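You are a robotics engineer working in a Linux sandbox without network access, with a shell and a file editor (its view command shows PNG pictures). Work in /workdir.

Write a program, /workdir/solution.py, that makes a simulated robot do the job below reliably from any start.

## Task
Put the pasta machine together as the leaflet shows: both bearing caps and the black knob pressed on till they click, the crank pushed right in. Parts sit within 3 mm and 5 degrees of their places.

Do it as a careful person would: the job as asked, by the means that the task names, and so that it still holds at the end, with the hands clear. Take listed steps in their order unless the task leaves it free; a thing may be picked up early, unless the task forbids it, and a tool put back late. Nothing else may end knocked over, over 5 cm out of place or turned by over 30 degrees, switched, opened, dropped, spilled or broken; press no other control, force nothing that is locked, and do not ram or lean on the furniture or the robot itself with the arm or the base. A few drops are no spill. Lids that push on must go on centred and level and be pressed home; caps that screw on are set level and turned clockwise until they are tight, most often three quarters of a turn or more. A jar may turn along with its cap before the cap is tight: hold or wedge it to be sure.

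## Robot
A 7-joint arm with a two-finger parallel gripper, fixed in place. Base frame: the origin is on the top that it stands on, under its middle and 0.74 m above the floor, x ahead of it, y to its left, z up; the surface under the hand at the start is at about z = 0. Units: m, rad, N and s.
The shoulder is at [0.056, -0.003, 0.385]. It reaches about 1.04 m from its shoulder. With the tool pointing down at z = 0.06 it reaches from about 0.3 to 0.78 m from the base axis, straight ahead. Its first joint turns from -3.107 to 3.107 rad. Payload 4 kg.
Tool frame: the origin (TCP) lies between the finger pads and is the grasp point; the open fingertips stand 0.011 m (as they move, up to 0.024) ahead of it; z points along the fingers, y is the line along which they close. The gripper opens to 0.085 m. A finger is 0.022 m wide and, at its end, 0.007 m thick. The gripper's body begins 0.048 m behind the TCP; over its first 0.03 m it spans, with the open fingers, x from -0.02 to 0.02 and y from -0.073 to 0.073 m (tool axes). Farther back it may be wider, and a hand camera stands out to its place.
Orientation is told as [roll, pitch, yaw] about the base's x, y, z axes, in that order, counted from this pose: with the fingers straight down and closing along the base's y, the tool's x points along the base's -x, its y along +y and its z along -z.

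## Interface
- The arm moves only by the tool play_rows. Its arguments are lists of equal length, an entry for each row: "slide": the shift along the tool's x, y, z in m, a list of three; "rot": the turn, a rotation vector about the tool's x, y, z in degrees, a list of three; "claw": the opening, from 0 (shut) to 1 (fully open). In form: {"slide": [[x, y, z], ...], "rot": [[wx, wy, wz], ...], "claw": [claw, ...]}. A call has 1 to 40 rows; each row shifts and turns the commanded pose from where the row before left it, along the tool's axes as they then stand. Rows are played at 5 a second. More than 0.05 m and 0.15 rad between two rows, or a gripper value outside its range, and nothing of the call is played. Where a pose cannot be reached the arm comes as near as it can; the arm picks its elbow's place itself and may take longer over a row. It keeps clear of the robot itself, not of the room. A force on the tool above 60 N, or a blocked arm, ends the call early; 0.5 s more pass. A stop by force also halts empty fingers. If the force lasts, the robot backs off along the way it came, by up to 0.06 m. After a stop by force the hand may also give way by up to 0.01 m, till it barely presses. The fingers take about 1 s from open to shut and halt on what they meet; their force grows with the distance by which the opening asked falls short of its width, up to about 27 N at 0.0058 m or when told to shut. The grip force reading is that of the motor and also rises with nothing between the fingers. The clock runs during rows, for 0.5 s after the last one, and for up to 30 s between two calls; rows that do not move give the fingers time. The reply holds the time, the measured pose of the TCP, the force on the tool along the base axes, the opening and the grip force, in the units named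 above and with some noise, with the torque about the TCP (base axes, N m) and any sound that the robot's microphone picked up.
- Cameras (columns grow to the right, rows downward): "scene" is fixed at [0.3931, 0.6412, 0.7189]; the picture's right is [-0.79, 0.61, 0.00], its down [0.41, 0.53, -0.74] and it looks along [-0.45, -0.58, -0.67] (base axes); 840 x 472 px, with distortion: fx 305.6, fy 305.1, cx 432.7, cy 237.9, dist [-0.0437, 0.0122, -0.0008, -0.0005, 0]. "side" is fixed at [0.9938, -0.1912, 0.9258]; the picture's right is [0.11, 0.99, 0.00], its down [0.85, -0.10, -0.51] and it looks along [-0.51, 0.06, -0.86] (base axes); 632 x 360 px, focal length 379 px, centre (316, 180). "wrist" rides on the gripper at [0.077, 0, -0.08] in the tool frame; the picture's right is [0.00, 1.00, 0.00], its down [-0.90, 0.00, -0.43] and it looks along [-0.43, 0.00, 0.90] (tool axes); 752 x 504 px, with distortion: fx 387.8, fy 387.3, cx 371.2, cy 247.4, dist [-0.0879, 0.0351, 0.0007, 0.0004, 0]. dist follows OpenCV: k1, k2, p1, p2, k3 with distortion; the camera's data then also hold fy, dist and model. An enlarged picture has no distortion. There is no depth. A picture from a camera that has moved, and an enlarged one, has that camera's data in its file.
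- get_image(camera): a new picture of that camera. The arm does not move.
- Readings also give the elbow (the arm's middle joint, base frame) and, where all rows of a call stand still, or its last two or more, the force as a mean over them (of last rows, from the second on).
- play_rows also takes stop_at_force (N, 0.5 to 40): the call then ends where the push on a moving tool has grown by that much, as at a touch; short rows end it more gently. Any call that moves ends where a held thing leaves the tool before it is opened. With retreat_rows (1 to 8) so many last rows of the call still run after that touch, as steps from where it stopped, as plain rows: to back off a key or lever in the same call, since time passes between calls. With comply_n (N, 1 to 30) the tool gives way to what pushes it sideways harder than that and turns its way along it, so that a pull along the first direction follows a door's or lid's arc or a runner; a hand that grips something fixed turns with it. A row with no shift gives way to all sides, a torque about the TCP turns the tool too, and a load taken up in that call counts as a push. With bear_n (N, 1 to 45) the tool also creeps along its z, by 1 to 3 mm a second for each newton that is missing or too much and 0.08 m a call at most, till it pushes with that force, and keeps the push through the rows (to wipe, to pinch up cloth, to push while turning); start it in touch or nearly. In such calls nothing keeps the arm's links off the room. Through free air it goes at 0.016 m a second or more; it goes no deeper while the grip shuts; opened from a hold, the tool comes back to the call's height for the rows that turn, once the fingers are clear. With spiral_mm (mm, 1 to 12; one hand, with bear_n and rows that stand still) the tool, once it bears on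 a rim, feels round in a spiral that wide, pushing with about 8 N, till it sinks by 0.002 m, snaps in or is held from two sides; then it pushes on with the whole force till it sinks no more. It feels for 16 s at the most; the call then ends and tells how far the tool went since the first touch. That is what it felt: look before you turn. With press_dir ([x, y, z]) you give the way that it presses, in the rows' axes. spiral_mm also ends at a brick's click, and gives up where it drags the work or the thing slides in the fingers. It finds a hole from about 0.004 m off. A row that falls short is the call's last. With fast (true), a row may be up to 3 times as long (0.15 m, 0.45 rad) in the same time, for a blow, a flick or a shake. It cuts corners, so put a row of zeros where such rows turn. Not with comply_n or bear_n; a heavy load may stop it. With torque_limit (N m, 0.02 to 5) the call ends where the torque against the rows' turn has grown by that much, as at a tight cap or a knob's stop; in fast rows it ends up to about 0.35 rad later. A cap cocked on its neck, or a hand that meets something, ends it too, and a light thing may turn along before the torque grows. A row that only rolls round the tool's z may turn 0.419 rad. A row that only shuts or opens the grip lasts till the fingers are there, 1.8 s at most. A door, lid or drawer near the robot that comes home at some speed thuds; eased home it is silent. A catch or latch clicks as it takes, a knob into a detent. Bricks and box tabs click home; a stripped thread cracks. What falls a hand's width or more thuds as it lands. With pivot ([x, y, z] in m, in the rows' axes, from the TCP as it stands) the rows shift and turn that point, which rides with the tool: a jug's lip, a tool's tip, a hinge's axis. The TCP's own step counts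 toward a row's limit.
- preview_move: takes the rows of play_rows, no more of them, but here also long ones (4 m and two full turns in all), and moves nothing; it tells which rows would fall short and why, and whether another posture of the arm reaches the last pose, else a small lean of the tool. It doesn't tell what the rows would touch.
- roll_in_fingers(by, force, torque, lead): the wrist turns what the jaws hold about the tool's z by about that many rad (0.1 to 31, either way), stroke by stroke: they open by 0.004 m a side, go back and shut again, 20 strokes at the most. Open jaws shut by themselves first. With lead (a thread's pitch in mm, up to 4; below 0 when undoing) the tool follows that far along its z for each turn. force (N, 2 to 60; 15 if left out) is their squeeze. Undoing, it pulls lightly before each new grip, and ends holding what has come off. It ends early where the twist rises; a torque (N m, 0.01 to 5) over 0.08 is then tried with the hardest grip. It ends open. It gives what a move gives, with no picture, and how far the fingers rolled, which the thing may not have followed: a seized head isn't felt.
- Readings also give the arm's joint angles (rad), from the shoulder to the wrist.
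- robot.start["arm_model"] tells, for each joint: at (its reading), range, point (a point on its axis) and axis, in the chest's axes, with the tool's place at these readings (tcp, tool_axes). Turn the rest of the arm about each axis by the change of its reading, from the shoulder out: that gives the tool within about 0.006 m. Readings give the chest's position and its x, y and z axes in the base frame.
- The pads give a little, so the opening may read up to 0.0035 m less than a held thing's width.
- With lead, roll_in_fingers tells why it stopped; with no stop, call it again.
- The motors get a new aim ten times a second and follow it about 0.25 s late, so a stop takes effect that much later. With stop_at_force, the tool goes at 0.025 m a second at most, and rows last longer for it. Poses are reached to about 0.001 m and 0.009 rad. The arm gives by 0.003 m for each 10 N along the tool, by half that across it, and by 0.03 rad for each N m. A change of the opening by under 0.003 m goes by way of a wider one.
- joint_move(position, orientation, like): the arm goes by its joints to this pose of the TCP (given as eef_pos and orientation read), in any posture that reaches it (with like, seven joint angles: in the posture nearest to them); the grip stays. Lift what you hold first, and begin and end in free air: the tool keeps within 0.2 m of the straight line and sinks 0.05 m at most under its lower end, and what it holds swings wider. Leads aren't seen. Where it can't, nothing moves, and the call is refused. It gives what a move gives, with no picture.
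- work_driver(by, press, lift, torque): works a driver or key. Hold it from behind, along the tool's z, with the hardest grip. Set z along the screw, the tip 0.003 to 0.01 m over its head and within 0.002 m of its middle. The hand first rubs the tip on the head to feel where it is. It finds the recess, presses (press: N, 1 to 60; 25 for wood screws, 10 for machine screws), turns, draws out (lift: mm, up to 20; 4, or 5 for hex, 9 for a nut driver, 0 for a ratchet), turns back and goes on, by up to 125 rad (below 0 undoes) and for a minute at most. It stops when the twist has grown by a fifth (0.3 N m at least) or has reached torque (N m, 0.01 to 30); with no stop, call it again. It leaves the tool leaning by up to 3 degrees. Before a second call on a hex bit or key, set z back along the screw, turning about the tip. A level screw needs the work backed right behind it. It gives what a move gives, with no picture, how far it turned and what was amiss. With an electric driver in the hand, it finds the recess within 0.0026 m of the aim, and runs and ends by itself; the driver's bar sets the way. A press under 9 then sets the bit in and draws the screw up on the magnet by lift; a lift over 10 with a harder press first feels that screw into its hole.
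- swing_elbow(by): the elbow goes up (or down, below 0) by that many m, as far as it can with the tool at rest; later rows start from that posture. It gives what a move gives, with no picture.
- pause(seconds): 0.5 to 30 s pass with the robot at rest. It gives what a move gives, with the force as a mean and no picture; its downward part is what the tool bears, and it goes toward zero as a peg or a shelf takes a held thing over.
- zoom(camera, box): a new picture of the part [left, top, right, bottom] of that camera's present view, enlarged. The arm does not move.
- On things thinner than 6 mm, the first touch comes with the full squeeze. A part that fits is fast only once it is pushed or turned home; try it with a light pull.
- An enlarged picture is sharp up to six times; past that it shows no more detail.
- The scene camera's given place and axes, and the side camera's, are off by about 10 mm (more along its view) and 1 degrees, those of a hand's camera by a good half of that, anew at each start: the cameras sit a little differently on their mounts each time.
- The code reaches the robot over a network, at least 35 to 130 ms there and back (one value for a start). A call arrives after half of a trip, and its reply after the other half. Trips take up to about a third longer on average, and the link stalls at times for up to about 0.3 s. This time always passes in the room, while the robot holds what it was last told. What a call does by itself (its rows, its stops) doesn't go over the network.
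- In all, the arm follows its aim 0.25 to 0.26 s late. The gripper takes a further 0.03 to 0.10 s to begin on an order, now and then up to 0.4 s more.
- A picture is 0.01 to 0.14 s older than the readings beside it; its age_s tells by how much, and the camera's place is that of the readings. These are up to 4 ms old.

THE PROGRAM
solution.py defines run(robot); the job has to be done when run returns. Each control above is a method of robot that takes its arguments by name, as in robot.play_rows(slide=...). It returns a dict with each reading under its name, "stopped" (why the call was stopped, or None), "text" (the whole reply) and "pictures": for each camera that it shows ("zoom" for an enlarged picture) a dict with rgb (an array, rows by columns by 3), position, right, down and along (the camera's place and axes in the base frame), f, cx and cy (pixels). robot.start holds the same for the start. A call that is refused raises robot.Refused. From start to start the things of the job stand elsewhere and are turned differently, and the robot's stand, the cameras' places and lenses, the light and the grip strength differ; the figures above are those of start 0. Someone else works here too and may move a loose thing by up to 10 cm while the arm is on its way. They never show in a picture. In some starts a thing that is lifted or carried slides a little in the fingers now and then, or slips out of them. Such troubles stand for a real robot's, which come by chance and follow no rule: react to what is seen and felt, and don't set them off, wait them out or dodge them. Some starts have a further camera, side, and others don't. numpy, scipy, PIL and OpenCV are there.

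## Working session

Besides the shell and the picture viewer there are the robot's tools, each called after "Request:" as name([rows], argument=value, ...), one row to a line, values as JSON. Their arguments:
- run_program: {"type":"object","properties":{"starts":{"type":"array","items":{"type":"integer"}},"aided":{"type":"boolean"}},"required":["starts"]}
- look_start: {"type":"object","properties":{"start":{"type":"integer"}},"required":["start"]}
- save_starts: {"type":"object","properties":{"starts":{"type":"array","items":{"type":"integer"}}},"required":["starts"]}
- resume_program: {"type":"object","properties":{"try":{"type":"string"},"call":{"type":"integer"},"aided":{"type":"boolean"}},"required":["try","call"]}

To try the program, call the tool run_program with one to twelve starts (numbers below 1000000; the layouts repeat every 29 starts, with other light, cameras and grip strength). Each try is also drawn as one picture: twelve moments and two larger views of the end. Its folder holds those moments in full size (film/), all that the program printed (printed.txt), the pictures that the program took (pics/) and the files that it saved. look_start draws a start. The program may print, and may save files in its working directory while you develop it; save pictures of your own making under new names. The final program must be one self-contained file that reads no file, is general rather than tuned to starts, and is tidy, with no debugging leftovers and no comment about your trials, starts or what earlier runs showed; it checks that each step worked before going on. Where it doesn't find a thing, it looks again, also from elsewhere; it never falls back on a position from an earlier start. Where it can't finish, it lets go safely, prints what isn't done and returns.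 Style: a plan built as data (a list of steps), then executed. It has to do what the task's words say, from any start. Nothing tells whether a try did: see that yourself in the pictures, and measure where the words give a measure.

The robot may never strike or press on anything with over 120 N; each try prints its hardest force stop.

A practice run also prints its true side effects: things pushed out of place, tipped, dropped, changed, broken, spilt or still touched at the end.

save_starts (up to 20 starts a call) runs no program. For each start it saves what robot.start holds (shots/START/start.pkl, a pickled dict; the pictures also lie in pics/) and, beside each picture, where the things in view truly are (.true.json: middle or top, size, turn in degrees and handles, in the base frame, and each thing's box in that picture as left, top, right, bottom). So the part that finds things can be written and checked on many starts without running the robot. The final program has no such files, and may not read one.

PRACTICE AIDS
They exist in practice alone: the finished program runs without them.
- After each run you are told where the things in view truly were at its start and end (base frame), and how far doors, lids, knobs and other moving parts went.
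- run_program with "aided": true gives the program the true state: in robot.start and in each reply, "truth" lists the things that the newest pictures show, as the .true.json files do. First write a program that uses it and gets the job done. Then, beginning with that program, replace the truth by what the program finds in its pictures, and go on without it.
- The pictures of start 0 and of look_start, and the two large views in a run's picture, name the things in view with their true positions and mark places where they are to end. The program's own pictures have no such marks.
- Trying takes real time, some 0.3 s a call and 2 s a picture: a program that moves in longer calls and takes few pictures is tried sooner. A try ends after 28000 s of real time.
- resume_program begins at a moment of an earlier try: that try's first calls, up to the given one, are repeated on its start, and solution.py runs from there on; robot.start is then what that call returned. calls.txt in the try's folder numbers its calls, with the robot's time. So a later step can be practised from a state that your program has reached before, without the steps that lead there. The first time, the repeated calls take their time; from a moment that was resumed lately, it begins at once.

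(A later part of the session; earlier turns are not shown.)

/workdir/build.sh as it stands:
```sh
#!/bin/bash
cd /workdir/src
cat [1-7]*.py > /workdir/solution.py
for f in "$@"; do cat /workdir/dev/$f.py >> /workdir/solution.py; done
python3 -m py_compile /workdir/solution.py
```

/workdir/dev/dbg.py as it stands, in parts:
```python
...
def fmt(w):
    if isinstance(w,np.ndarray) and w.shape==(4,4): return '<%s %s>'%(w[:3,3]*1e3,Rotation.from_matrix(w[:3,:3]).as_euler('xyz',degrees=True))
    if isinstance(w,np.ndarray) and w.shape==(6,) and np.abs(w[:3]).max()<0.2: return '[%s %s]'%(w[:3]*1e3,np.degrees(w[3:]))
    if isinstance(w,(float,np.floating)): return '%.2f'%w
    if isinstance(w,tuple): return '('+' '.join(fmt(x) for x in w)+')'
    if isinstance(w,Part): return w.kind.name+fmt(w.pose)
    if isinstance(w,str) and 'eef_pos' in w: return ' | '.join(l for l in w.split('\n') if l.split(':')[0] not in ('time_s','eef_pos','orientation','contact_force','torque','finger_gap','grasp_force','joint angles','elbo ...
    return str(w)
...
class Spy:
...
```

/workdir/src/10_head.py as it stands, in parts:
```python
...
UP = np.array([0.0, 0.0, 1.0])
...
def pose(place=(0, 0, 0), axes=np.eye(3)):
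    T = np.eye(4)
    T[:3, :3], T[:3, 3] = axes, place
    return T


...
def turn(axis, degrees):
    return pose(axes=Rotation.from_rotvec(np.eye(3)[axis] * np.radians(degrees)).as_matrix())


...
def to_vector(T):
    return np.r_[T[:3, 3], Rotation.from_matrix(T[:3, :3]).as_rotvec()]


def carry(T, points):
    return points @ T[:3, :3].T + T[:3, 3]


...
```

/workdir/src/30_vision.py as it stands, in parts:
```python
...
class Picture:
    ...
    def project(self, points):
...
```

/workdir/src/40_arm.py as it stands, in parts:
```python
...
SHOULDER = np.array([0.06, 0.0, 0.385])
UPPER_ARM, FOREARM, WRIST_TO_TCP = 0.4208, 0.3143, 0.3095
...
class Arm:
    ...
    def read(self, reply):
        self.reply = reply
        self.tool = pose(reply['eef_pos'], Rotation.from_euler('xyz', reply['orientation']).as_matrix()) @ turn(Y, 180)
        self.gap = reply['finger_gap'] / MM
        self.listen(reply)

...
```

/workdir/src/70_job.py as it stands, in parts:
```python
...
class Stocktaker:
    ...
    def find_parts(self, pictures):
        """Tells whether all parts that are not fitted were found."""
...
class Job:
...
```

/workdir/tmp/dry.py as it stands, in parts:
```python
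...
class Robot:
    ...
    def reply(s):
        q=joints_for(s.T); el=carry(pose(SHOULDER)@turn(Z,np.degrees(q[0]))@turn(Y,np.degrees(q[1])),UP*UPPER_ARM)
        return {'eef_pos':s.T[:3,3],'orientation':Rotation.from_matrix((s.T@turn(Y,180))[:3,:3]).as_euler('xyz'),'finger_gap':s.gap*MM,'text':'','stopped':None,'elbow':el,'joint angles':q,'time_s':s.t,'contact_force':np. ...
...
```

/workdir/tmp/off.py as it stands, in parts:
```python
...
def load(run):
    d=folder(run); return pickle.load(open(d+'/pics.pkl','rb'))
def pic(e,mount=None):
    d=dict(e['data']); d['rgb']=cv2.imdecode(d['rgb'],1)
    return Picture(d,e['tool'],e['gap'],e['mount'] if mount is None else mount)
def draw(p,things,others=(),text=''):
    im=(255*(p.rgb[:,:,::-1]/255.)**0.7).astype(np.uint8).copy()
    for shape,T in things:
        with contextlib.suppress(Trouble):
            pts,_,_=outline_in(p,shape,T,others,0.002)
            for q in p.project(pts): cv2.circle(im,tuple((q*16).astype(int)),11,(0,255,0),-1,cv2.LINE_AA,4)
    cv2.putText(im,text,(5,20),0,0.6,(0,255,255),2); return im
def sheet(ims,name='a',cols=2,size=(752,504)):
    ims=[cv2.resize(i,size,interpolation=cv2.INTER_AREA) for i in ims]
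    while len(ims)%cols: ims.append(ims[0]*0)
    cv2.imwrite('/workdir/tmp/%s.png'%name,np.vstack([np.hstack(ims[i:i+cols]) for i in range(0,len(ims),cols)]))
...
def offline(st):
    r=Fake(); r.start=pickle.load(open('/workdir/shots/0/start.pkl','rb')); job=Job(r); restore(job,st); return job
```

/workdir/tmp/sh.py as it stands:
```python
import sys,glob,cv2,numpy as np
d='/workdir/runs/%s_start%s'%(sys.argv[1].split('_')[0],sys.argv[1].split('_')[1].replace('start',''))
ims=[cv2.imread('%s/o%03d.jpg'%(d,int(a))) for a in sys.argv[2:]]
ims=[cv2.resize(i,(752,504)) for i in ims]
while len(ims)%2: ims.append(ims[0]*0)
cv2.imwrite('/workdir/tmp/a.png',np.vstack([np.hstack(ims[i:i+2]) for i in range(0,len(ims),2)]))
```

```bash
cd /workdir && grep -n -B8 -A12 "fell short" runs/022_start62/log.txt | cut -c1-420 | head -70
```

```text
342- 375 621s travel 0.00 73 [0. 0. 0.] 8 [0. 0. 0.] 8
343- 377 638s elbow 0.17 [ 0.54  0.9   0.78  2.42 -1.5   0.65 -2.43]
344- 378 640s raised [ 0.17  0.76  0.26  2.41 -1.41  0.24 -2.53] [[-0.61  0.36  0.9 ] [-0.26 -0.28 -0.3 ]] out of reach, approached as far as the arm can: row 1
345- 380 641s look hopper lid<[326.    15.88   0.18] [ -0.     0.04 132.51]> #82 0.92 [[-0.23  0.02  0.1 ] [-0.01 -0.02 -0.09]]
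346- 383 645s closed 21.90 28.40 [-0.4, 0.5, -0.3] [[ 0.18  0.34 -0.44] [0.22 0.14 0.12]] [ 0.14  0.87  0.21  2.39 -1.74  0.23 -2.22]
347- 385 646s confirm 0.95 [[ 0.19  0.44 -0.1 ] [-0.11 -0.05 -0.01]] 0.95 [[ 0.21  0.41 -0.11] [-0.25 -0.07 -0.05]]
348- 385 646s held hopper lid<[326.13  16.7   10.19] [ -0.06   0.09 132.52]> #83 0.95 [[ 0.19  0.44 -0.1 ] [-0.11 -0.05 -0.01]] 21.90 [0.0, -0.3, -0.3]
349- 385 646s travel 0.24 37 [0. 0. 0.] 8 [0. 0. 0.] 8
350: 387 657s TROUBLE the arm fell short out of reach, approached as far as the arm can: row 1 (row 1: joint 5, 7 at its end (1 is at the shoulder); short by 0.004 m and 0.07 rad)
351- 387 657s travel 0.18 30 [0. 0. 0.] 8 [0. 0. 0.] 8
352- 389 666s confirm 0.97 [[-0.06  0.05  0.05] [ 0.01 -0.04 -0.01]] 0.96 [[-0.05  0.08  0.1 ] [ 0.07 -0.06 -0.01]]
353- 389 666s held hopper lid<[327.77  15.05  17.03] [  0.35   0.25 132.28]> #84 0.97 [[-0.06  0.05  0.05] [ 0.01 -0.04 -0.01]] 21.90 [0.6, 0.8, -1.0]
354- 393 671s open 34.30 [-1.0, 0.1, 0.4] 
355- 395 678s elbow -0.18 [-1.33  0.46 -1.82  1.83 -2.78 -1.46 -1.06]
356- 396 680s raised [-1.55  0.17 -1.68  1.83 -3.04 -1.38 -0.66] [[-0.44 -0.11  1.16] [0.16 0.06 0.16]] out of reach, approached as far as the arm can: row 1
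357- 396 680s travel 0.00 32 [0. 0. 0.] 8 [0. 0. 0.] 8
358- 399 689s frame check 0.88 (0.71 0.06)
359- 399 689s travel 0.00 16 [0. 0. 0.] 8 [0. 0. 0.] 8
360: 400 692s TROUBLE the arm fell short out of reach, approached as far as the arm can: row 8 (row 8: joint 5, 7 at its end (1 is at the shoulder); short by 0.027 m and 0.052 rad)
361- 401 694s travel 0.00 8 [0. 0. 0.] 8 [0. 0. 0.] 8
362: 402 697s TROUBLE the arm fell short out of reach, approached as far as the arm can: row 9 (row 9: joint 5, 7 at its end (1 is at the shoulder); short by 0.007 m and 0.052 rad)
363- 403 699s travel 0.00 9 [0. 0. 0.] 8 [0. 0. 0.] 8
364- 405 702s frame check 0.86 (0.58 0.03)
365- 405 702s travel 0.00 16 [0. 0. 0.] 8 [0. 0. 0.] 8
366: 406 704s TROUBLE the arm fell short out of reach, approached as far as the arm can: row 7 (row 7: joint 5, 7 at its end (1 is at the shoulder); short by 0.011 m and 0.035 rad)
367- 407 706s travel 0.00 8 [0. 0. 0.] 8 [0. 0. 0.] 8
368- 409 709s frame check 0.92 (0.37 0.04)
369- 409 709s travel 0.00 16 [0. 0. 0.] 8 [0. 0. 0.] 8
370: 410 711s TROUBLE the arm fell short out of reach, approached as far as the arm can: row 7 (row 7: joint 5, 7 at its end (1 is at the shoulder); short by 0.011 m and 0.035 rad)
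371- 411 713s travel 0.00 8 [0. 0. 0.] 8 [0. 0. 0.] 8
372: 412 716s TROUBLE the arm fell short out of reach, approached as far as the arm can: row 9 (row 9: joint 5, 7 at its end (1 is at the shoulder); short by 0.008 m and 0.052 rad)
```

```bash
cd /workdir && ls runs/022_start59/film | head -20; python3 - <<'E'
import sys; sys.path.insert(0,'/workdir/tmp')
from off import *
ims=[]
for run,idx in (('022_58',-3),('022_59',-4),('022_66',-4),('021_35',-4)):
    P=load(run)
    # picture closest to frame, looking down, among the last 9
    best=min(P[-9:],key=lambda e: norm(pic(e).project(carry(e['state']['frame'],np.array([0,-0.04,0.02])))-[376,252]))
    p=pic(best); c=p.project(carry(best['state']['frame'],np.array([0,-0.04,0.02]))).astype(int)
    im=draw(p,[],text='')
    x0=np.clip(c[0]-188,0,376); y0=np.clip(c[1]-126,0,252)
    ims.append(cv2.resize(im[y0:y0+252,x0:x0+376],(752,504),interpolation=cv2.INTER_CUBIC))
sheet(ims)
E
```

```text
00_0s.png
01_25s.png
02_58s.png
03_81s.png
04_103s.png
05_133s.png
06_167s.png
07_229s.png
08_281s.png
09_340s.png
10_439s.png
11_509s.png
```

View /workdir/tmp/a.png

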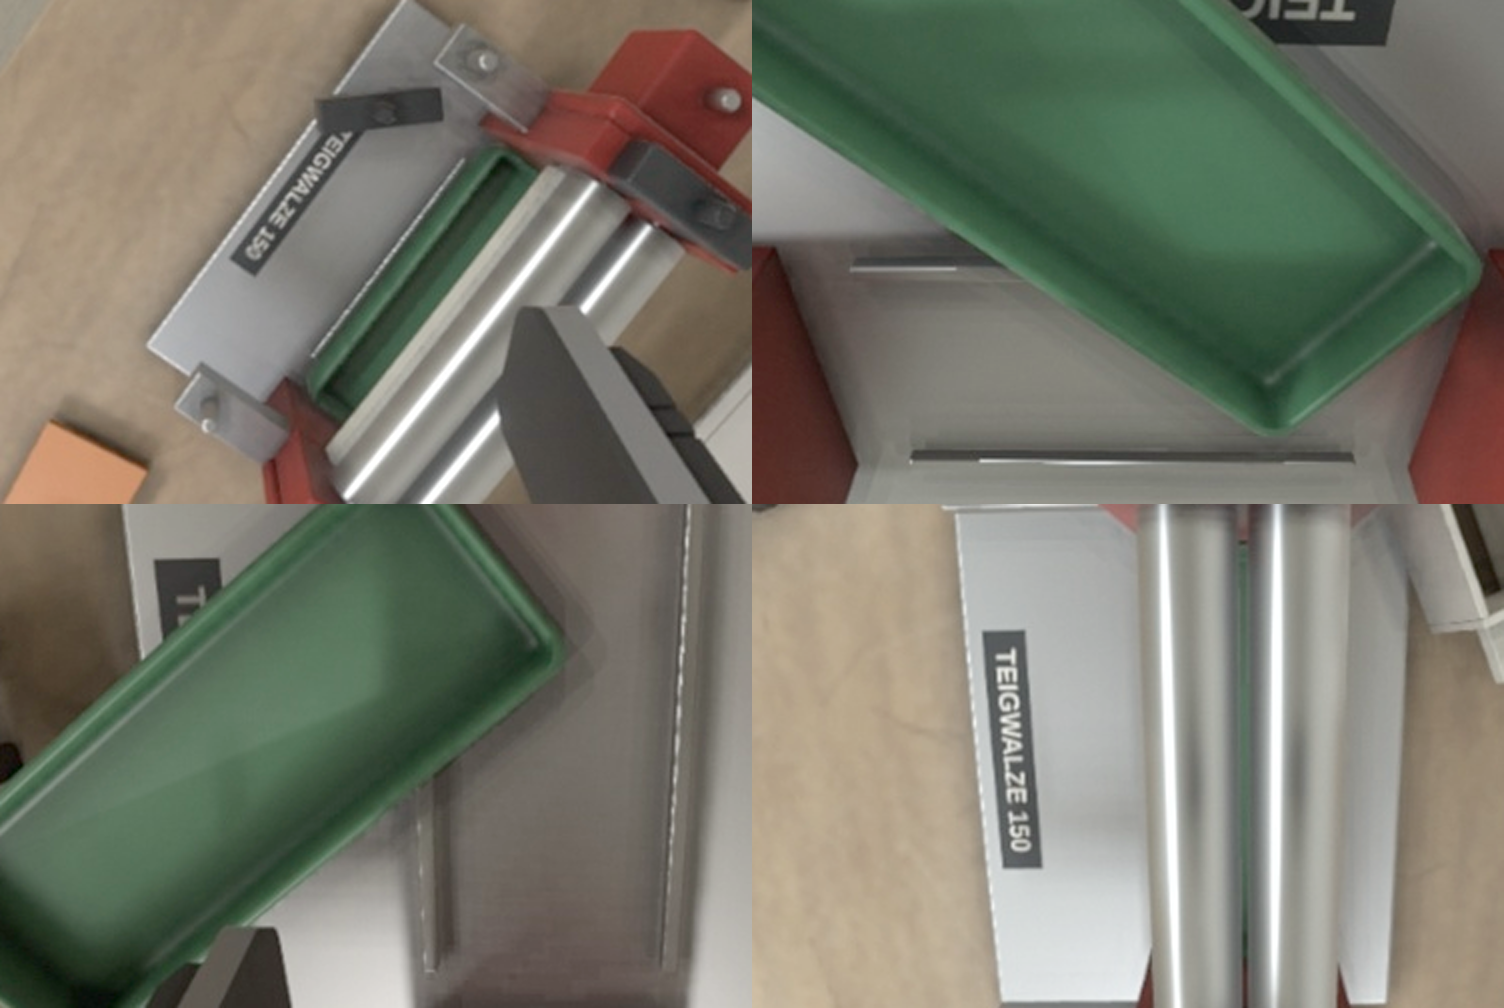

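```bash
cd /workdir && grep -l joint_move dev/*.py runs/*/calls.txt 2>/dev/null | head; python3 - <<'E'
import pickle,numpy as np
s=pickle.load(open('/workdir/shots/0/start.pkl','rb'))
print(s.keys()); print(s['arm_model']); print(s['text'])
E
cat shots/0/pics/*wrist*.true.json | head -c 1500; free -m; cat /sys/fs/cgroup/memory.max
```

```text
dev/x1.py
runs/004_start0/calls.txt
runs/020_start4/calls.txt
dict_keys(['stopped', 'text', 'time_s', 'eef_pos', 'orientation', 'contact_force', 'torque', 'finger_gap', 'grasp_force', 'joint angles', 'elbow', 'chest position', 'chest axes', 'pictures', 'arm_model'])
{'at': [-0.90617, 0.20298, 0.08063, 1.7113, -0.0171, 1.22766, -2.15025], 'range': [[-3.05433, 3.05433], [-2.19911, 2.19911], [-3.05433, 3.05433], [0.03491, 2.53073], [-3.05433, 3.05433], [-2.04204, 2.04204], [-3.05433, 3.05433]], 'point': [[0.06, 0.0, -0.1283], [0.0558, -0.0033, 0.0], [0.0769, -0.0406, 0.2061], [0.1084, -0.0705, 0.4121], [0.2213, -0.2312, 0.3419], [0.2761, -0.3145, 0.3063], [0.2762, -0.3145, 0.1388]], 'axis': [[0.0, 0.0, 1.0], [0.7871, 0.6168, 0.0], [-0.1244, 0.1587, -0.9795], [0.8332, 0.5527, -0.0162], [-0.5161, 0.7878, 0.3361], [0.8365, 0.548, -0.0001], [-0.0001, 0.0003, 1.0]], 'slides': [False, False, False, False, False, False, False], 'tcp': [0.2763, -0.3145, -0.0032], 'tool_axes': [[-1.0, -0.0005, -0.0001], [-0.0005, 1.0, -0.0003], [0.0001, -0.0003, -1.0]]}
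time_s: 0.0
eef_pos: [0.2762, -0.3145, 0.3815]
orientation: [0.0, 0.0, 0.0]
contact_force: [-0.4, 0.3, 0.1]
torque: [-0.03, 0.03, 0.02]
finger_gap: 0.0851
grasp_force: 0.1
joint angles: [-0.906, 0.202, 0.08, 1.712, -0.017, 1.227, -2.15]
elbow: [0.1086, -0.0709, 0.7954]
chest position: [-0.0, -0.0001, 0.3848]
chest axes: [[1.0, 0.0004, 0.0], [-0.0004, 1.0, 0.0], [0.0, 0.0, 1.0]]
{"time_s": 0.0, "things": [{"name": "crumb tray", "centre": [0.391, 0.101, 0.01], "size": [0.148, 0.056, 0.02], "yaw": 142.0, "tilt": 0, "foot_top_z": [0.0, 0.02], "box": [618, 183, 739, 288]}, {"name": "scraper", "centre": [0.745, -0.231, 0.012], "size": [0.182, 0.016, 0.024], "yaw": 124.0, "tilt": 0, "foot_top_z": [0.0, 0.024], "box": [370, 398, 466, 453]}, {"name": "steel roller", "centre": [0.66, -0.338, 0.02], "size": [0.025, 0.025, 0.182], "yaw": 40.0, "tilt": 90, "foot_top_z": [0.007, 0.034], "box": [309, 364, 398, 422]}, {"name": "scraper", "centre": [0.703, -0.27, 0.012], "size": [0.182, 0.016, 0.024], "yaw": 138.0, "tilt": 0, "foot_top_z": [0.0, 0.024], "box": [355, 372, 438, 443]}, {"name": "steel roller", "centre": [0.615, -0.376, 0.02], "size": [0.025, 0.025, 0.182], "yaw": 40.0, "tilt": 90, "foot_top_z": [0.007, 0.034], "box": [283, 339, 375, 402]}, {"name": "hopper", "centre": [0.582, -0.459, 0.023], "size": [0.19, 0.054, 0.046], "yaw": 129.0, "tilt": 0, "foot_top_z": [0.0, 0.046], "box": [231, 314, 324, 400]}, {"name": "hopper lid", "centre": [0.325, 0.04, 0.017], "size": [0.146, 0.056, 0.033], "yaw": 143.0, "tilt": 0, "foot_top_z": [0.0, 0.033], "box": [588, 128, 709, 244]}, {"name": "noodle attachment", "centre": [0.223, 0.017, 0.026], "size": [0.2, 0.048, 0.051], "yaw": 130.0, "tilt": 0, "foot_top_z": [0.0, 0.051], "box": [578, 32, 757, 172]}, {"name": "crank", "centre": [0.187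, -0.269, 0.009], "size": [0.126, 0.022, 0.085], "yaw": 138.0, "tilt": 88, "foot_               total        used        free      shared  buff/cache   available
Mem:            3984         351        3468          13         388        3633
Swap:              0           0           0cat: /sys/fs/cgroup/memory.max: No such file or directory
```

```bash
cd /workdir && cat > tmp/mem.py <<'E'
from off import *
import resource,time
P=load('022_58')
job=offline(P[8]['state']); 
pics=[pic(e,P[8]['mount']) for e in P[:12]]
t=time.time(); print(job.stocktaker.find_parts(pics), time.time()-t, resource.getrusage(0).ru_maxrss/1e3)
E
cd tmp && python3 mem.py; grep -n "crank" -A60 ../runs/022_start63/log.txt | sed -n '/STEP crank/,$p' | cut -c1-260 | grep -v "confirm\|raised\|elbow\|find " | head -70
```

```text
True 24.44979763031006 1000.472
374: 436 648s STEP crank right into its socket
375- 436 648s grip 3.73 6.31 4.33 <[31.4  -0.   20.42] [180.  10. 180.]> [-0.82  0.94  2.41  1.35  0.12 -1.03] [-0.33  0.64  2.21  0.17  0.45  0.29]
376- 436 648s travel 0.24 19 [0. 0. 0.] 8 [0. 0. 0.] 8
377: 439 656s look crank<[ 240.88 -150.46    5.09] [ -2.39  -4.8  114.05]> #99 0.66 [[ 1.6   0.19 -0.  ] [-0.    0.01 -0.04]]
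378- 440 658s travel 0.09 3 [0. 0. 0.] 8 [0. 0. 0.] 8
379: 444 662s look crank<[ 241.08 -149.92    5.09] [ -2.4   -4.79 114.39]> #100 0.53 [[-0.05  0.19 -0.02] [-0.01 -0.01  0.34]]
380- 447 666s closed 9.90 32.20 [-0.2, -0.9, -0.7] [[-0.06 -0.11 -0.66] [ 0.02 -0.01 -0.11]] [-0.91  0.94 -0.12  2.41 -0.62  0.04  0.31]
382: 449 667s held crank<[ 239.01 -145.56   20.39] [ -4.18   5.94 114.56]> #101 0.67 [[-3.37  0.07  2.68] [ 1.65 10.65 -1.07]] 9.90 [-0.2, 0.3, -0.9]
383- 449 667s TROUBLE there is no room for the hand 
384- 449 667s travel 0.18 4 [0. 0. 0.] -9.48 [10.  0.  0.] 8
386: 451 672s held crank<[ 239.46 -147.78   27.59] [ -2.23   0.25 114.86]> #102 0.54 [[-3.08  0.36  0.07] [-0.06  5.01 -0.48]] 9.90 [1.2, -0.7, -0.5]
387- 455 677s open 22.40 [-0.2, 0.7, 1.5] 
388- 457 683s travel 0.00 19 [0. 0. 0.] 8 [0. 0. 0.] 8
389- 460 690s frame check 0.80 (0.66 0.08)
390- 460 690s travel 0.00 16 [0. 0. 0.] 8 [0. 0. 0.] 8
391- 462 694s travel 0.00 12 [0. 0. 0.] 8 [0. 0. 0.] 8
395: 464 698s stock gap knob<[ 681.64 -157.56    0.  ] [  0.     0.   135.03]> crank<[ 240.88 -156.8     5.1 ] [ -2.4   -4.8  111.23]>
396- 464 698s grip 3.67 6.31 4.33 <[31.4  -0.   20.42] [180.  10. 180.]> [-0.84  0.93  2.4   1.27  0.13 -0.93] [-0.33  0.64  2.21  0.17  0.45  0.29]
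397- 464 698s travel 0.00 16 [0. 0. 0.] 8 [0. 0. 0.] 8
398: 466 707s look crank<[ 242.57 -155.79    5.1 ] [ -2.39  -4.8  111.64]> #103 0.69 [[1.37 0.6  0.  ] [-0.    0.01  0.41]]
399- 467 709s travel 0.09 3 [0. 0. 0.] 8 [0. 0. 0.] 8
400: 470 712s look crank<[ 241.73 -153.85    5.16] [ -2.39  -4.8  111.97]> #104 0.58 [[-1.09  1.61  0.06] [-0.   -0.    0.33]]
401- 474 717s closed 10.40 32.20 [0.5, 0.6, -0.1] [[ 0.4  -0.42  0.13] [ 0.09 -0.23 -0.06]] [-0.93  0.94 -0.12  2.4  -0.66  0.05  0.33]
403: 476 718s held crank<[ 241.94 -153.76   14.99] [ -2.68  -4.6  111.86]> #105 0.62 [[ 0.21 -0.3   0.14] [0.3  0.08 0.05]] 10.40 [0.4, -0.3, -0.7]
404- 476 718s travel 0.15 7 [10.  0.  0.] 8 [0. 0. 0.] 8
406: 478 722s held crank<[346.07 -70.1   96.29] [ -1.7    9.51 134.84]> #106 0.56 [[ 0.46 -0.1   5.21] [ 1.46  9.46 -0.16]] 9.70 [0.0, 1.7, -0.4]
408- 478 722s local [[-0.27 -0.27 -0.01] [0.   0.   0.07]] 0.95
409- 486 730s entered 18 [[14.42  0.11 -0.69] [-0.13 -0.13 -0.17]] 
410- 489 733s down [[10.06 -0.31 -1.2 ] [-0.24 -0.36  0.19]] stopped in row 8: TOUCH [-0.24  0.72  0.17  2.06 -0.33  0.74 -0.1 ]
411- 491 734s down [[10.05 -0.21 -1.06] [0.14 0.16 0.15]] stopped in row 2: TOUCH [-0.23  0.71  0.18  2.07 -0.33  0.73 -0.11]
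412- 493 738s down [[ 9.68 -0.16 -1.35] [ 0.14 -0.47  0.21]] stopped in row 14: TOUCH [-0.24  0.72  0.18  2.06 -0.33  0.74 -0.11]
413- 494 740s TROUBLE it does not go in 
414- 494 740s travel 0.15 7 [-24.75  24.75   0.  ] 8 [10.  0.  0.] 8
416: 496 745s held crank<[ 242.99 -153.38   28.48] [ -2.44   1.7  111.59]> #107 0.36 [[ 0.26 -0.11 -0.63] [-0.28  6.    0.11]] 9.70 [-0.3, 0.3, -0.4]
417- 499 750s open 22.10 [1.0, 0.8, 0.5] 
418- 501 756s travel 0.00 19 [0. 0. 0.] 8 [0. 0. 0.] 8
419- 504 763s frame check 0.88 (0.46 0.02)
420- 504 763s travel 0.00 16 [0. 0. 0.] 8 [0. 0. 0.] 8
421- 506 768s travel 0.00 12 [0. 0. 0.] 8 [0. 0. 0.] 8
425: 508 772s stock gap knob<[ 681.72 -157.45    0.  ] [  0.     0.   135.03]> crank<[ 242.75 -156.48    5.1 ] [ -2.4   -4.8  110.25]>
426- 508 772s grip 3.66 6.31 4.33 <[31.4  -0.   20.42] [180.  10. 180.]> [-0.84  0.93  2.4   1.29  0.14 -0.92] [-0.33  0.64  2.21  0.17  0.45  0.29]
427- 508 772s travel 0.00 16 [0. 0. 0.] 8 [0. 0. 0.] 8
428: 510 780s look crank<[ 241.33 -159.16    5.1 ] [ -2.41  -4.79 108.32]> #108 0.56 [[ 0.17 -0.8  -0.02] [-0.01 -0.01 -1.94]]
429- 511 782s travel 0.09 3 [0. 0. 0.] 8 [0. 0. 0.] 8
430: 514 785s look crank<[ 238.41 -162.18    5.1 ] [ -2.4   -4.79 105.95]> #109 0.44 [[-0.9  -0.8   0.01] [ 0.    0.01 -2.37]]
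431- 518 789s closed 9.70 31.60 [-0.1, 0.1, -0.7] [[-0.51 -0.1   0.3 ] [ 0.12 -0.12 -0.12]] [-0.99  0.94 -0.14  2.4  -0.72  0.04  0.33]
433: 520 790s held crank<[ 235.63 -155.52   18.57] [ -2.57  -3.6  105.67]> #110 0.49 [[-6.91 -0.11 -0.6 ] [0.14 1.09 0.08]] 9.70 [-0.2, 0.3, -0.9]
434- 520 790s travel 0.15 7 [0. 0. 0.] 8 [0. 0. 0.] 8
436: 522 795s held crank<[342.2  -68.39 103.05] [ -0.32   2.98 134.65]> #111 0.38 [[-5.1   0.17 -4.19] [0.02 2.78 0.17]] 9.70 [0.3, -0.1, -0.7]
438- 522 795s local [[-0.06 -0.1   0.  ] [ 0.   -0.    0.04]] 0.94
439- 531 802s entered 18 [[19.01  0.15 -0.56] [-0.46 -0.13  0.08]] stopped in row 6: TOUCH
440- 540 809s entered 18 [[17.15 -0.1  -1.84] [ 0.04 -0.35  0.09]] stopped in row 5: TOUCH
441- 547 814s entered 18 [[18.63  0.48 -0.94] [-0.18 -0.64  0.32]] stopped in row 5: TOUCH
442- 556 820s entered 18 [[17.05  0.12 -1.6 ] [ 0.32 -0.52  0.04]] 
443- 561 824s entered 18 [[18.86 -0.13 -0.48] [ 0.32 -0.75  0.16]] 
444- 570 831s entered 18 [[16.91  0.27 -1.9 ] [ 0.15 -0.24  0.11]] stopped in row 5: TOUCH
445- 571 833s TROUBLE it does not go in 
446- 571 833s travel 0.15 9 [35.36 35.36  0.  ] 8 [0. 0. 0.] 8
448: 573 839s held crank<[ 240.07 -161.96   17.71] [ -3.3  -4.9 106.2]> #112 0.61 [[ 2.45 -0.21  5.89] [ 0.89 -0.25 -0.59]] 9.70 [-0.1, 0.3, -0.2]
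449- 577 843s open 22.10 [0.5, 0.1, -0.7] 
450- 579 850s travel 0.00 19 [0. 0. 0.] 8 [0. 0. 0.] 8
451- 582 856s frame check 0.82 (0.77 0.13)
452- 582 856s travel 0.00 16 [0. 0. 0.] 8 [0. 0. 0.] 8
453- 584 861s travel 0.00 12 [0. 0. 0.] 8 [0. 0. 0.] 8
457: 586 865s stock gap knob<[ 681.45 -157.61    0.  ] [ 0.    0.   67.45]> crank<[ 237.36 -167.61    5.1 ] [ -2.4   -4.8  105.19]>
458- 586 865s grip 3.63 6.31 4.33 <[31.4  -0.   20.42] [180.  10. 180.]> [-0.89  0.93  2.39  1.28  0.15 -0.88] [-0.33  0.64  2.21  0.17  0.45  0.29]
459- 586 865s travel 0.00 17 [0. 0. 0.] 8 [0. 0. 0.] 8
460: 588 874s look crank<[ 239.   -166.85    5.09] [ -2.4   -4.8  105.53]> #113 0.79 [[ 1.34  0.45 -0.01] [-0.    0.    0.34]]
461- 589 876s travel 0.09 3 [0. 0. 0.] 8 [0. 0. 0.] 8
462: 595 881s look crank<[ 239.16 -166.58    5.08] [ -2.4   -4.79 105.76]> #114 0.66 [[-0.04  0.06 -0.01] [-0.   -0.    0.24]]
```

```bash
cd /workdir/tmp && python3 sh.py 022_63 100 101 106 110; cat ../dev/x1.py; grep -n joint_move ../runs/004_start0/calls.txt ../runs/020_start4/calls.txt; cat ../runs/020_start4/printed.txt | cut -c1-250 | head -40
```

```text
def jm(job,q):
    T=tool_at(np.array(q)); R=Rotation.from_matrix((T@turn(Y,180))[:3,:3]).as_euler('xyz')
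    like=[q[0],q[1],0,q[2],q[3],q[4],q[5]]
    t0=job.arm.reply['time_s']; q0=np.array(job.arm.reply['joint angles'])
    try: job.arm.read(job.robot.joint_move(position=T[:3,3].tolist(),orientation=R.tolist(),like=[float(v) for v in like]))
    except job.robot.Refused as e: print('refused',e); return
    job.arm.aim=T
    print('%.1f s'%(job.arm.reply['time_s']-t0),np.array(like),np.array(job.arm.reply['joint angles']),'maxdq %.2f'%np.abs(q0-job.arm.reply['joint angles']).max(),fmt(to_vector(inv(T)@job.arm.tool)),fmt(job.arm.reply['text']))
def run(robot):
    spy=Spy(robot); job=Job(spy); JOB[0]=job
    print(robot.start['joint angles'])
    for q in [[-0.5,0.3,1.7,0,1.1,0.5],[0.3,0.3,1.7,0,1.1,-2.0],[0.3,0.5,1.9,0.1,0.6,2.5],[-0.8,0.5,2.1,1.3,0.7,-1.6],[-0.6,0.5,2.1,0,0.05,-1.6],[-0.5,0.55,2.1,0,0.15,-1.5],[-0.2,0.9,1.2,-1.3,0.9,0.6]]:
        jm(job,q)
        job.arm.go([job.arm.aim]); print('   ',fmt(to_vector(inv(job.arm.aim)@job.arm.tool)),np.array(job.arm.reply['joint angles']),job.arm.reply['elbow'])
../runs/004_start0/calls.txt:2:2 10.7 s joint_move
../runs/020_start4/calls.txt:1:1 8.5 s joint_move
../runs/020_start4/calls.txt:3:3 19.6 s joint_move
../runs/020_start4/calls.txt:5:5 31.1 s joint_move
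../runs/020_start4/calls.txt:7:7 46.7 s joint_move
../runs/020_start4/calls.txt:9:9 53.1 s joint_move
../runs/020_start4/calls.txt:11:11 55.4 s joint_move
../runs/020_start4/calls.txt:13:13 62.0 s joint_move
[-0.22, 0.639, -0.878, 1.459, 0.499, 1.278, 2.436]
8.5 s [-0.5  0.3  0.   1.7  0.   1.1  0.5] [ 0.02  0.34  0.7   1.72 -0.25  1.13 -0.25] maxdq 2.68 [[-0.01  0.02 -0.42] [0.06 0.2  0.07]] 
    [[-0.04 -0.12 -0.32] [0.06 0.2  0.07]] [ 0.02  0.34  0.7   1.72 -0.25  1.13 -0.25] [0.2024, -0.0013, 0.7803]
10.3 s [ 0.3  0.3  0.   1.7  0.   1.1 -2. ] [-2.03 -0.67 -1.71  1.67  2.44 -1.37 -0.42] maxdq 2.69 [[-0.14 -0.31  0.27] [-0.07 -0.1   0.06]] 
    [[-0.08 -0.38  0.27] [-0.01  0.02  0.06]] [-2.03 -0.67 -1.71  1.68  2.44 -1.37 -0.42] [0.17, 0.2434, 0.7133]
10.7 s [0.3 0.5 0.  1.9 0.1 0.6 2.5] [-0.3   0.7  -0.91  1.88  0.76  0.76  3.02] maxdq 3.43 [[ 0.02  0.01 -0.09] [-0.09 -0.19 -0.15]] 
    [[-0.16  0.07  0.13] [-0.09 -0.19 -0.15]] [-0.3   0.7  -0.91  1.88  0.76  0.76  3.02] [0.3136, -0.0862, 0.7107]
14.6 s [-0.8  0.5  0.   2.1  1.3  0.7 -1.6] [-1.24  0.59 -0.61  2.08  2.16 -0.41 -1.8 ] maxdq 4.82 [[-0.09  0.23 -0.69] [-0.16  0.02  0.1 ]] 
    [[-0.11  0.4  -0.14] [-0.16 -0.03  0.02]] [-1.24  0.59 -0.61  2.08  2.16 -0.41 -1.79] [0.1301, -0.2191, 0.7366]
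5.6 s [-0.6   0.5   0.    2.1   0.    0.05 -1.6 ] [-0.05  0.59  0.78  2.12  1.64 -0.42 -0.14] maxdq 1.66 [[-0.09 -0.23 -0.21] [-0.03  0.14  0.07]] 
    [[-0.18 -0.18 -0.19] [-0.15  0.14  0.07]] [-0.05  0.59  0.78  2.12  1.64 -0.42 -0.14] [0.2982, -0.0208, 0.7287]
1.5 s [-0.5   0.55  0.    2.1   0.    0.15 -1.5 ] [ 0.14  0.72  0.95  2.12  1.77 -0.6  -0.38] maxdq 0.24 [[ 0.1  -0.19 -0.02] [-0.08  0.04  0.29]] 
    [[ 0.2  -0.07  0.13] [-0.07  0.17  0.27]] [ 0.14  0.72  0.95  2.12  1.77 -0.6  -0.38] [0.342, 0.031, 0.6995]
5.8 s [-0.2  0.9  0.   1.2 -1.3  0.9  0.6] [0.26 1.1  1.07 1.23 0.03 0.52 0.12] maxdq 1.75 [[-0.19 -0.36 -0.31] [-0.19  0.16 -0.15]] 
    [[-0.21  0.09 -0.37] [-0.19  0.16 -0.15]] [0.26 1.1  1.07 1.23 0.03 0.52 0.12] [0.4263, 0.089, 0.571]
```

View /workdir/tmp/a.png

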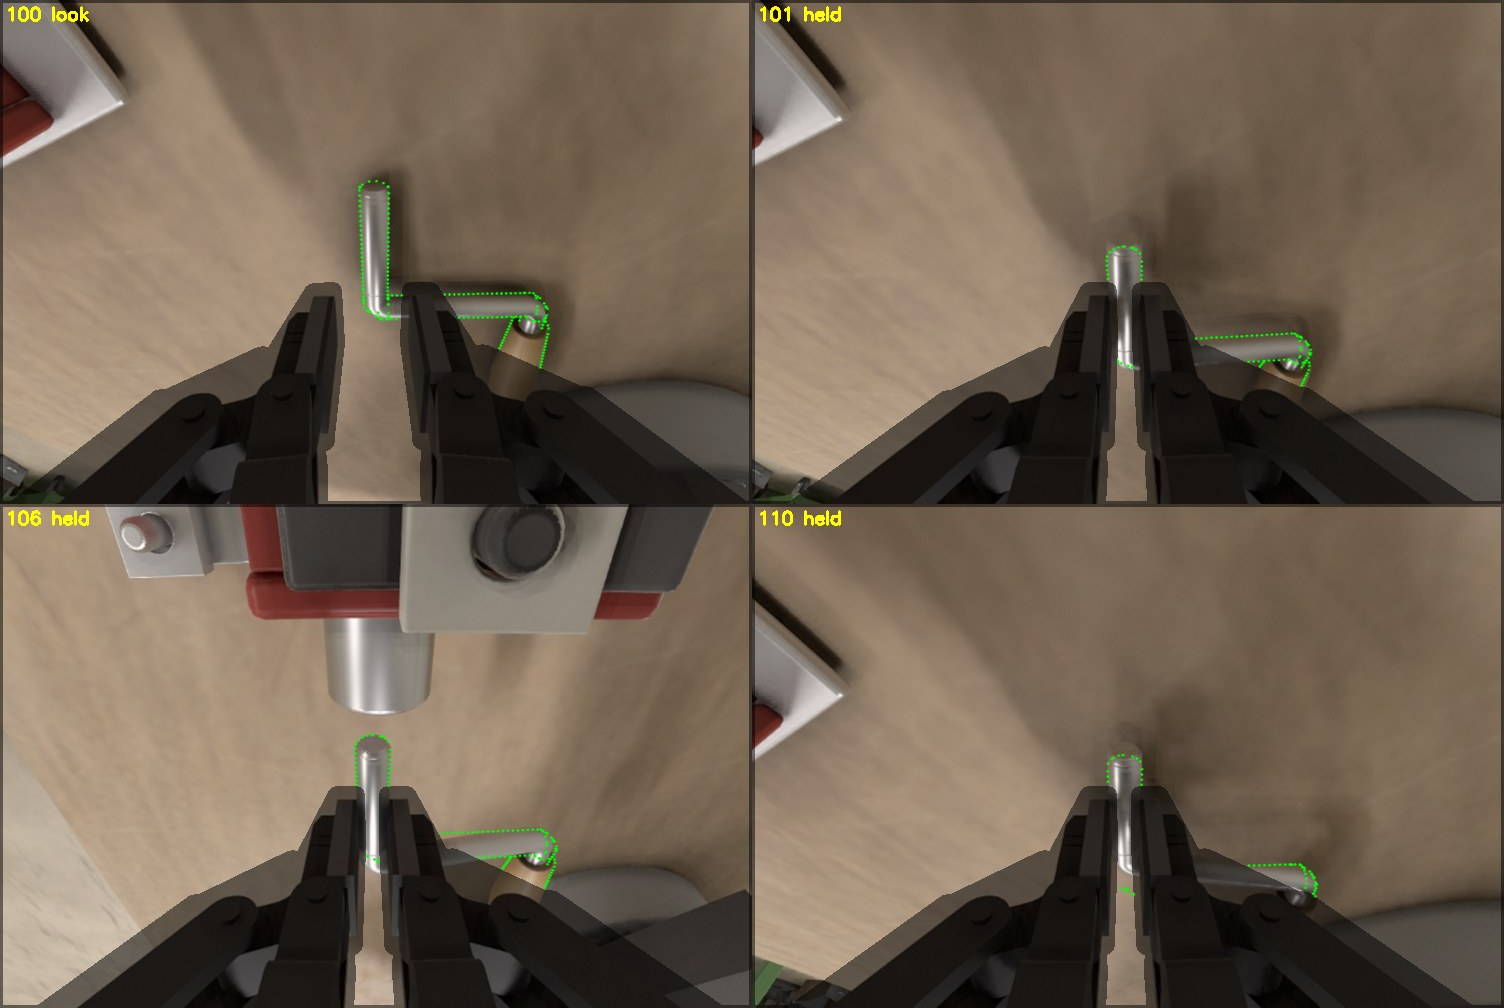

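```bash
cd /workdir && python3 - <<'E'
import glob,re,numpy as np
for f in sorted(glob.glob('runs/02[12]*/log.txt')):
    L=open(f).read().split('\n')
    for a,b in zip(L,L[1:]):
        if ' confirm ' in a and ' held ' in b:
            n=[float(x) for x in re.findall(r'-?\d+\.\d*',a.split('confirm')[1])]
            name=b.split(' held ')[1].split('<')[0]
            far=np.array(n[8:14])
            if n[7]>n[0]+0.03 and (np.abs(far[:3]).max()>1.5 or np.abs(far[3:]).max()>1.5): print(f[5:16],b[:4],name[:10].ljust(10),n[0],n[7],far,re.findall(r'#\d+',b))
E
```

```text
021_start31   50 crumb tray 0.93 0.98 [ 1.99  0.44 -0.82  0.83  0.06  0.05] ['#3']
021_start31  183 steel roll 0.65 0.8 [-0.29 -0.84  8.13  0.8  -0.36  0.09] ['#34']
021_start31  186 steel roll 0.68 0.95 [-0.11  1.29 -9.29  1.07  1.13 -0.06] ['#35']
021_start31  216 steel roll 0.45 0.72 [-0.43  0.56 12.57 -0.31  3.49 -0.51] ['#43']
021_start31  221 steel roll 0.67 0.9 [  0.49  -1.41 -13.2   -1.77  -4.02   0.22] ['#44']
021_start31  436 crank      0.39 0.84 [-1.11 -0.14  2.7   2.68  3.58 -0.62] ['#97']
021_start31  438 crank      0.44 0.89 [ 0.49  0.12 -0.91  3.12  0.95 -0.74] ['#98']
021_start31  447 crank      0.47 0.86 [-0.6  -0.04  1.35  2.68  0.72 -0.83] ['#100']
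021_start31  472 crank      0.4 0.81 [-0.64 -0.33  3.    2.93  3.56 -0.35] ['#103']
021_start31  474 crank      0.46 0.86 [-0.01  0.05 -0.86  3.6   0.87 -0.93] ['#104']
021_start31  510 crank      0.4 0.8 [-0.46  0.27  2.52  2.95  3.75 -0.39] ['#109']
021_start31  513 crank      0.56 0.91 [-0.08  0.11 -0.56  3.12  0.47 -0.71] ['#110']
021_start31  550 crank      0.4 0.81 [-0.65 -0.08  2.51  2.32  3.99 -0.78] ['#115']
021_start31  552 crank      0.39 0.53 [ 0.22 -0.38  1.99  0.87  5.58  0.72] ['#116']
021_start31  557 crank      0.54 0.79 [-0.42  0.4  -1.76  4.6  -3.42 -2.49] ['#117']
021_start31  583 crank      0.68 0.87 [ 0.62 -0.13  0.44 -0.55  0.29  1.6 ] ['#120']
021_start31  599 crank      0.31 0.5 [ 0.33 -0.4   4.03  1.41 11.14 -0.33] ['#124']
021_start32  210 steel roll 0.65 0.69 [ 0.68 -1.46  7.24  1.04  0.32  0.14] ['#41']
021_start34   98 scraper    0.5 0.62 [ 0.14  0.27  1.48  0.95  1.87 -0.42] ['#15']
021_start34  437 crank      0.27 0.44 [-4.58 -0.34  3.77  2.48  8.44  0.4 ] ['#99']
021_start35  204 steel roll 0.75 0.88 [ 0.55 -1.36  7.08  0.68  1.83 -0.  ] ['#37']
021_start35  206 steel roll 0.76 0.94 [-0.4   0.92 -7.36  0.64 -1.59 -0.1 ] ['#38']
021_start35  238 steel roll 0.72 0.82 [ 1.25  0.07 13.91 -0.04 -4.02  0.61] ['#46']
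021_start35  243 steel roll 0.43 0.87 [ -1.02   0.02 -14.44   0.3    6.34  -0.73] ['#47']
021_start35  249 steel roll 0.94 0.99 [ 0.03  0.01 -0.46  0.16 -1.69 -0.2 ] ['#49']
021_start35  325 bearing ca 0.42 0.97 [ 1.69  0.01  2.67  0.21 -1.49 -0.11] ['#67']
021_start57  184 steel roll 0.91 0.95 [-0.09 -0.31 -2.61 -0.05 -0.53  0.06] ['#32']
021_start57  494 hopper lid 0.79 0.97 [-0.03 -0.01  0.11  0.    2.78  0.07] ['#98']
021_start57  555 crank      0.46 0.77 [-1.14 -0.36  1.7   1.06  2.81  0.1 ] ['#115']
021_start57  557 crank      0.67 0.84 [-0.01 -0.08 -0.72  1.78  0.19 -0.32] ['#116']
021_start57  564 crank      0.36 0.79 [-0.98 -0.26  1.97  1.73 -1.31 -1.45] ['#118']
021_start57  573 crank      0.7 0.87 [-0.34  0.25  0.02  1.89  0.87 -0.24] ['#120']
021_start57  587 crank      0.24 0.59 [-3.42 -0.16 11.49  3.25  9.14  1.18] ['#123']
022_start58  154 steel roll 0.59 0.75 [ 0.17 -0.59 13.44  0.76 -3.27  0.19] ['#32']
022_start58  156 steel roll 0.67 0.96 [  0.06   0.22 -13.6    0.48   3.18  -0.22] ['#33']
022_start58  185 steel roll 0.6 0.85 [ 1.000e-02 -3.700e-01  1.808e+01  5.000e-01 -3.400e-01  3.400e-01] ['#41']
022_start58  190 steel roll 0.41 0.96 [  0.02   0.06 -18.98   0.48   1.79   0.02] ['#42']
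022_start61  446 crank      0.38 0.75 [ 0.16  0.29  2.02  2.6   4.2  -0.49] ['#100']
022_start61  448 crank      0.45 0.73 [-0.09  0.15  0.39  3.    1.71 -0.86] ['#101']
022_start61  507 gap knob   0.85 0.91 [ 0.23  0.3  -0.24 -0.18  2.5  -0.04] ['#108']
022_start61  522 gap knob   0.82 0.98 [ 0.31 -0.04 -0.48  0.12  2.74 -0.03] ['#112']
022_start62  224 steel roll 0.81 0.92 [-0.23 -0.1  -1.58 -0.1   1.14 -0.1 ] ['#46']
022_start62  258 bearing ca 0.36 0.99 [-0.56 -0.1   5.29 -0.07  0.9  -0.02] ['#54']
022_start63   67 crumb tray 0.82 0.9 [-0.03  0.1  -0.38  0.27  1.59  0.42] ['#8']
022_start63   69 crumb tray 0.84 0.88 [ 3.04 -0.11  0.9   0.61 -1.47 -0.22] ['#9']
022_start63  193 steel roll 0.85 0.96 [ 0.06  0.15 -1.51  0.22 -0.07 -0.1 ] ['#37']
022_start63  449 crank      0.47 0.67 [-3.37  0.07  2.68  1.65 10.65 -1.07] ['#101']
022_start63  451 crank      0.46 0.54 [-3.08  0.36  0.07 -0.06  5.01 -0.48] ['#102']
022_start63  478 crank      0.45 0.56 [ 0.46 -0.1   5.21  1.46  9.46 -0.16] ['#106']
022_start63  496 crank      0.17 0.36 [ 0.26 -0.11 -0.63 -0.28  6.    0.11] ['#107']
022_start63  520 crank      0.26 0.49 [-6.91 -0.11 -0.6   0.14  1.09  0.08] ['#110']
022_start63  522 crank      0.0 0.38 [-5.1   0.17 -4.19  0.02  2.78  0.17] ['#111']
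022_start63  573 crank      0.2 0.61 [ 2.45 -0.21  5.89  0.89 -0.25 -0.59] ['#112']
022_start63  600 crank      0.55 0.65 [-4.19 -0.11 -0.72  0.31  1.59 -0.1 ] ['#115']
022_start63  602 crank      0.38 0.63 [-0.77 -0.18  1.7   0.84  2.23  0.13] ['#116']
022_start63  604 crank      0.55 0.76 [ 3.65  0.03  0.25  0.13 -1.81  0.01] ['#117']
022_start63  660 gap knob   0.82 0.9 [-0.17  0.07 -0.63 -0.18  2.94  0.05] ['#125']
022_start63  671 gap knob   0.9 0.97 [ 0.41 -0.02 -0.51 -0.07  2.54 -0.  ] ['#129']
022_start66   83 crumb tray 0.34 0.6 [ -0.18   1.    11.33  -1.14 -12.25   2.55] ['#6']
022_start67  146 scraper    0.57 0.64 [ 0.07 -1.43 -4.66 -0.96 -1.7   1.22] ['#27']
022_start67  153 scraper    0.46 0.57 [ 0.46  0.91 -6.03 -0.43 -7.38 -0.72] ['#30']
022_start67  254 steel roll 0.74 0.78 [-0.23 -0.87 10.72  0.83  1.65  0.67] ['#51']
022_start67  494 crank      0.73 0.84 [-0.17 -0.07  1.54 -0.22 -2.89  0.12] ['#110']
022_start67  505 crank      0.77 0.83 [-0.2  -0.02 -0.48  0.13  1.75  0.02] ['#113']
022_start67  514 crank      0.78 0.83 [-0.07  0.28 -0.84 -0.01  1.86 -0.03] ['#115']
022_start67  586 gap knob   0.89 0.96 [-0.13  0.22  0.01 -0.38  3.25 -0.08] ['#128']
022_start67  600 gap knob   0.87 0.97 [ 0.06 -0.07 -0.28 -0.18  2.31 -0.02] ['#132']
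```

```bash
cd /workdir && cat > dev/x2.py <<'E'

def fk7(q):
    a,b,c,d,e,f,g=np.degrees(q)
    return (pose(SHOULDER)@turn(Z,a)@turn(Y,b)@turn(Z,-c)@pose(UP*UPPER_ARM)@turn(Y,d)@pose(UP*FOREARM)@turn(Z,-e)@turn(Y,f)@turn(Z,180-g)@pose(UP*WRIST_TO_TCP))
def jm(job,q):
    h=job.hand
    T=fk7(np.array(q)); R=Rotation.from_matrix((T@turn(Y,180))[:3,:3]).as_euler('xyz')
    t0=h.reply['time_s']; q0=np.array(h.reply['joint angles']); w=time.time()
    path=[fk7(q0+(np.array(q)-q0)*s)[:3,3] for s in np.linspace(0,1,21)]
    a,b=path[0],path[-1]; u=(b-a)/norm(b-a)
    dev=max(norm(p-a-u*np.clip((p-a)@u,0,norm(b-a))) for p in path); sink=min(a[2],b[2])-min(p[2] for p in path)
    print('dev %.3f sink %.3f'%(dev,sink),T[:3,3],end=' ')
    try: h.read(h.robot.joint_move(position=T[:3,3].tolist(),orientation=R.tolist(),like=[float(v) for v in q]))
    except h.robot.Refused as e: print('refused',str(e)[:150]); return
    h.aim=T
    q1=np.array(h.reply['joint angles'])
    print('%.1f s (%.1f real)'%(h.reply['time_s']-t0,time.time()-w),q1-q,'maxdq %.2f'%np.abs(q0-q1).max(),fmt(to_vector(inv(T)@h.tool)),fmt(h.reply['text']))
def run(robot):
    spy=Spy(robot); job=Job(spy)
    for q in [[-0.5,0.3,0,1.7,0,1.1,0.5],[0.3,0.3,0,1.7,0,1.1,-2.0],[0.3,0.3,0,1.9,0.1,0.6,2.5],[-0.4,0.3,0,1.9,1.3,0.7,-1.6],[-0.4,0.3,0,1.9,-1.3,0.7,-1.6],[-0.4,0.3,0,1.9,0,0.05,-1.6],[-0.4,0.35,0,2.1,0,-0.8,1.5],[-0.4,0.35,0,2.1,1.4,-0.8,2.9],[-0.4,0.35,0,2.1,-1.4,-0.8,-2.9],[-0.2,0.7,0,1.2,-1.3,0.9,0.6],[0.6,0.4,0,1.4,0,1.3,0.6],[-1.2,0.4,0,1.4,0,1.3,0.6],[0.4,0.4,0,1.4,0,1.3,0.6],[-0.9,0.4,0,1.4,0,1.3,0.6]]:
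        jm(job,q)
E
./build.sh dbg x2
```

```text
(no output)
```

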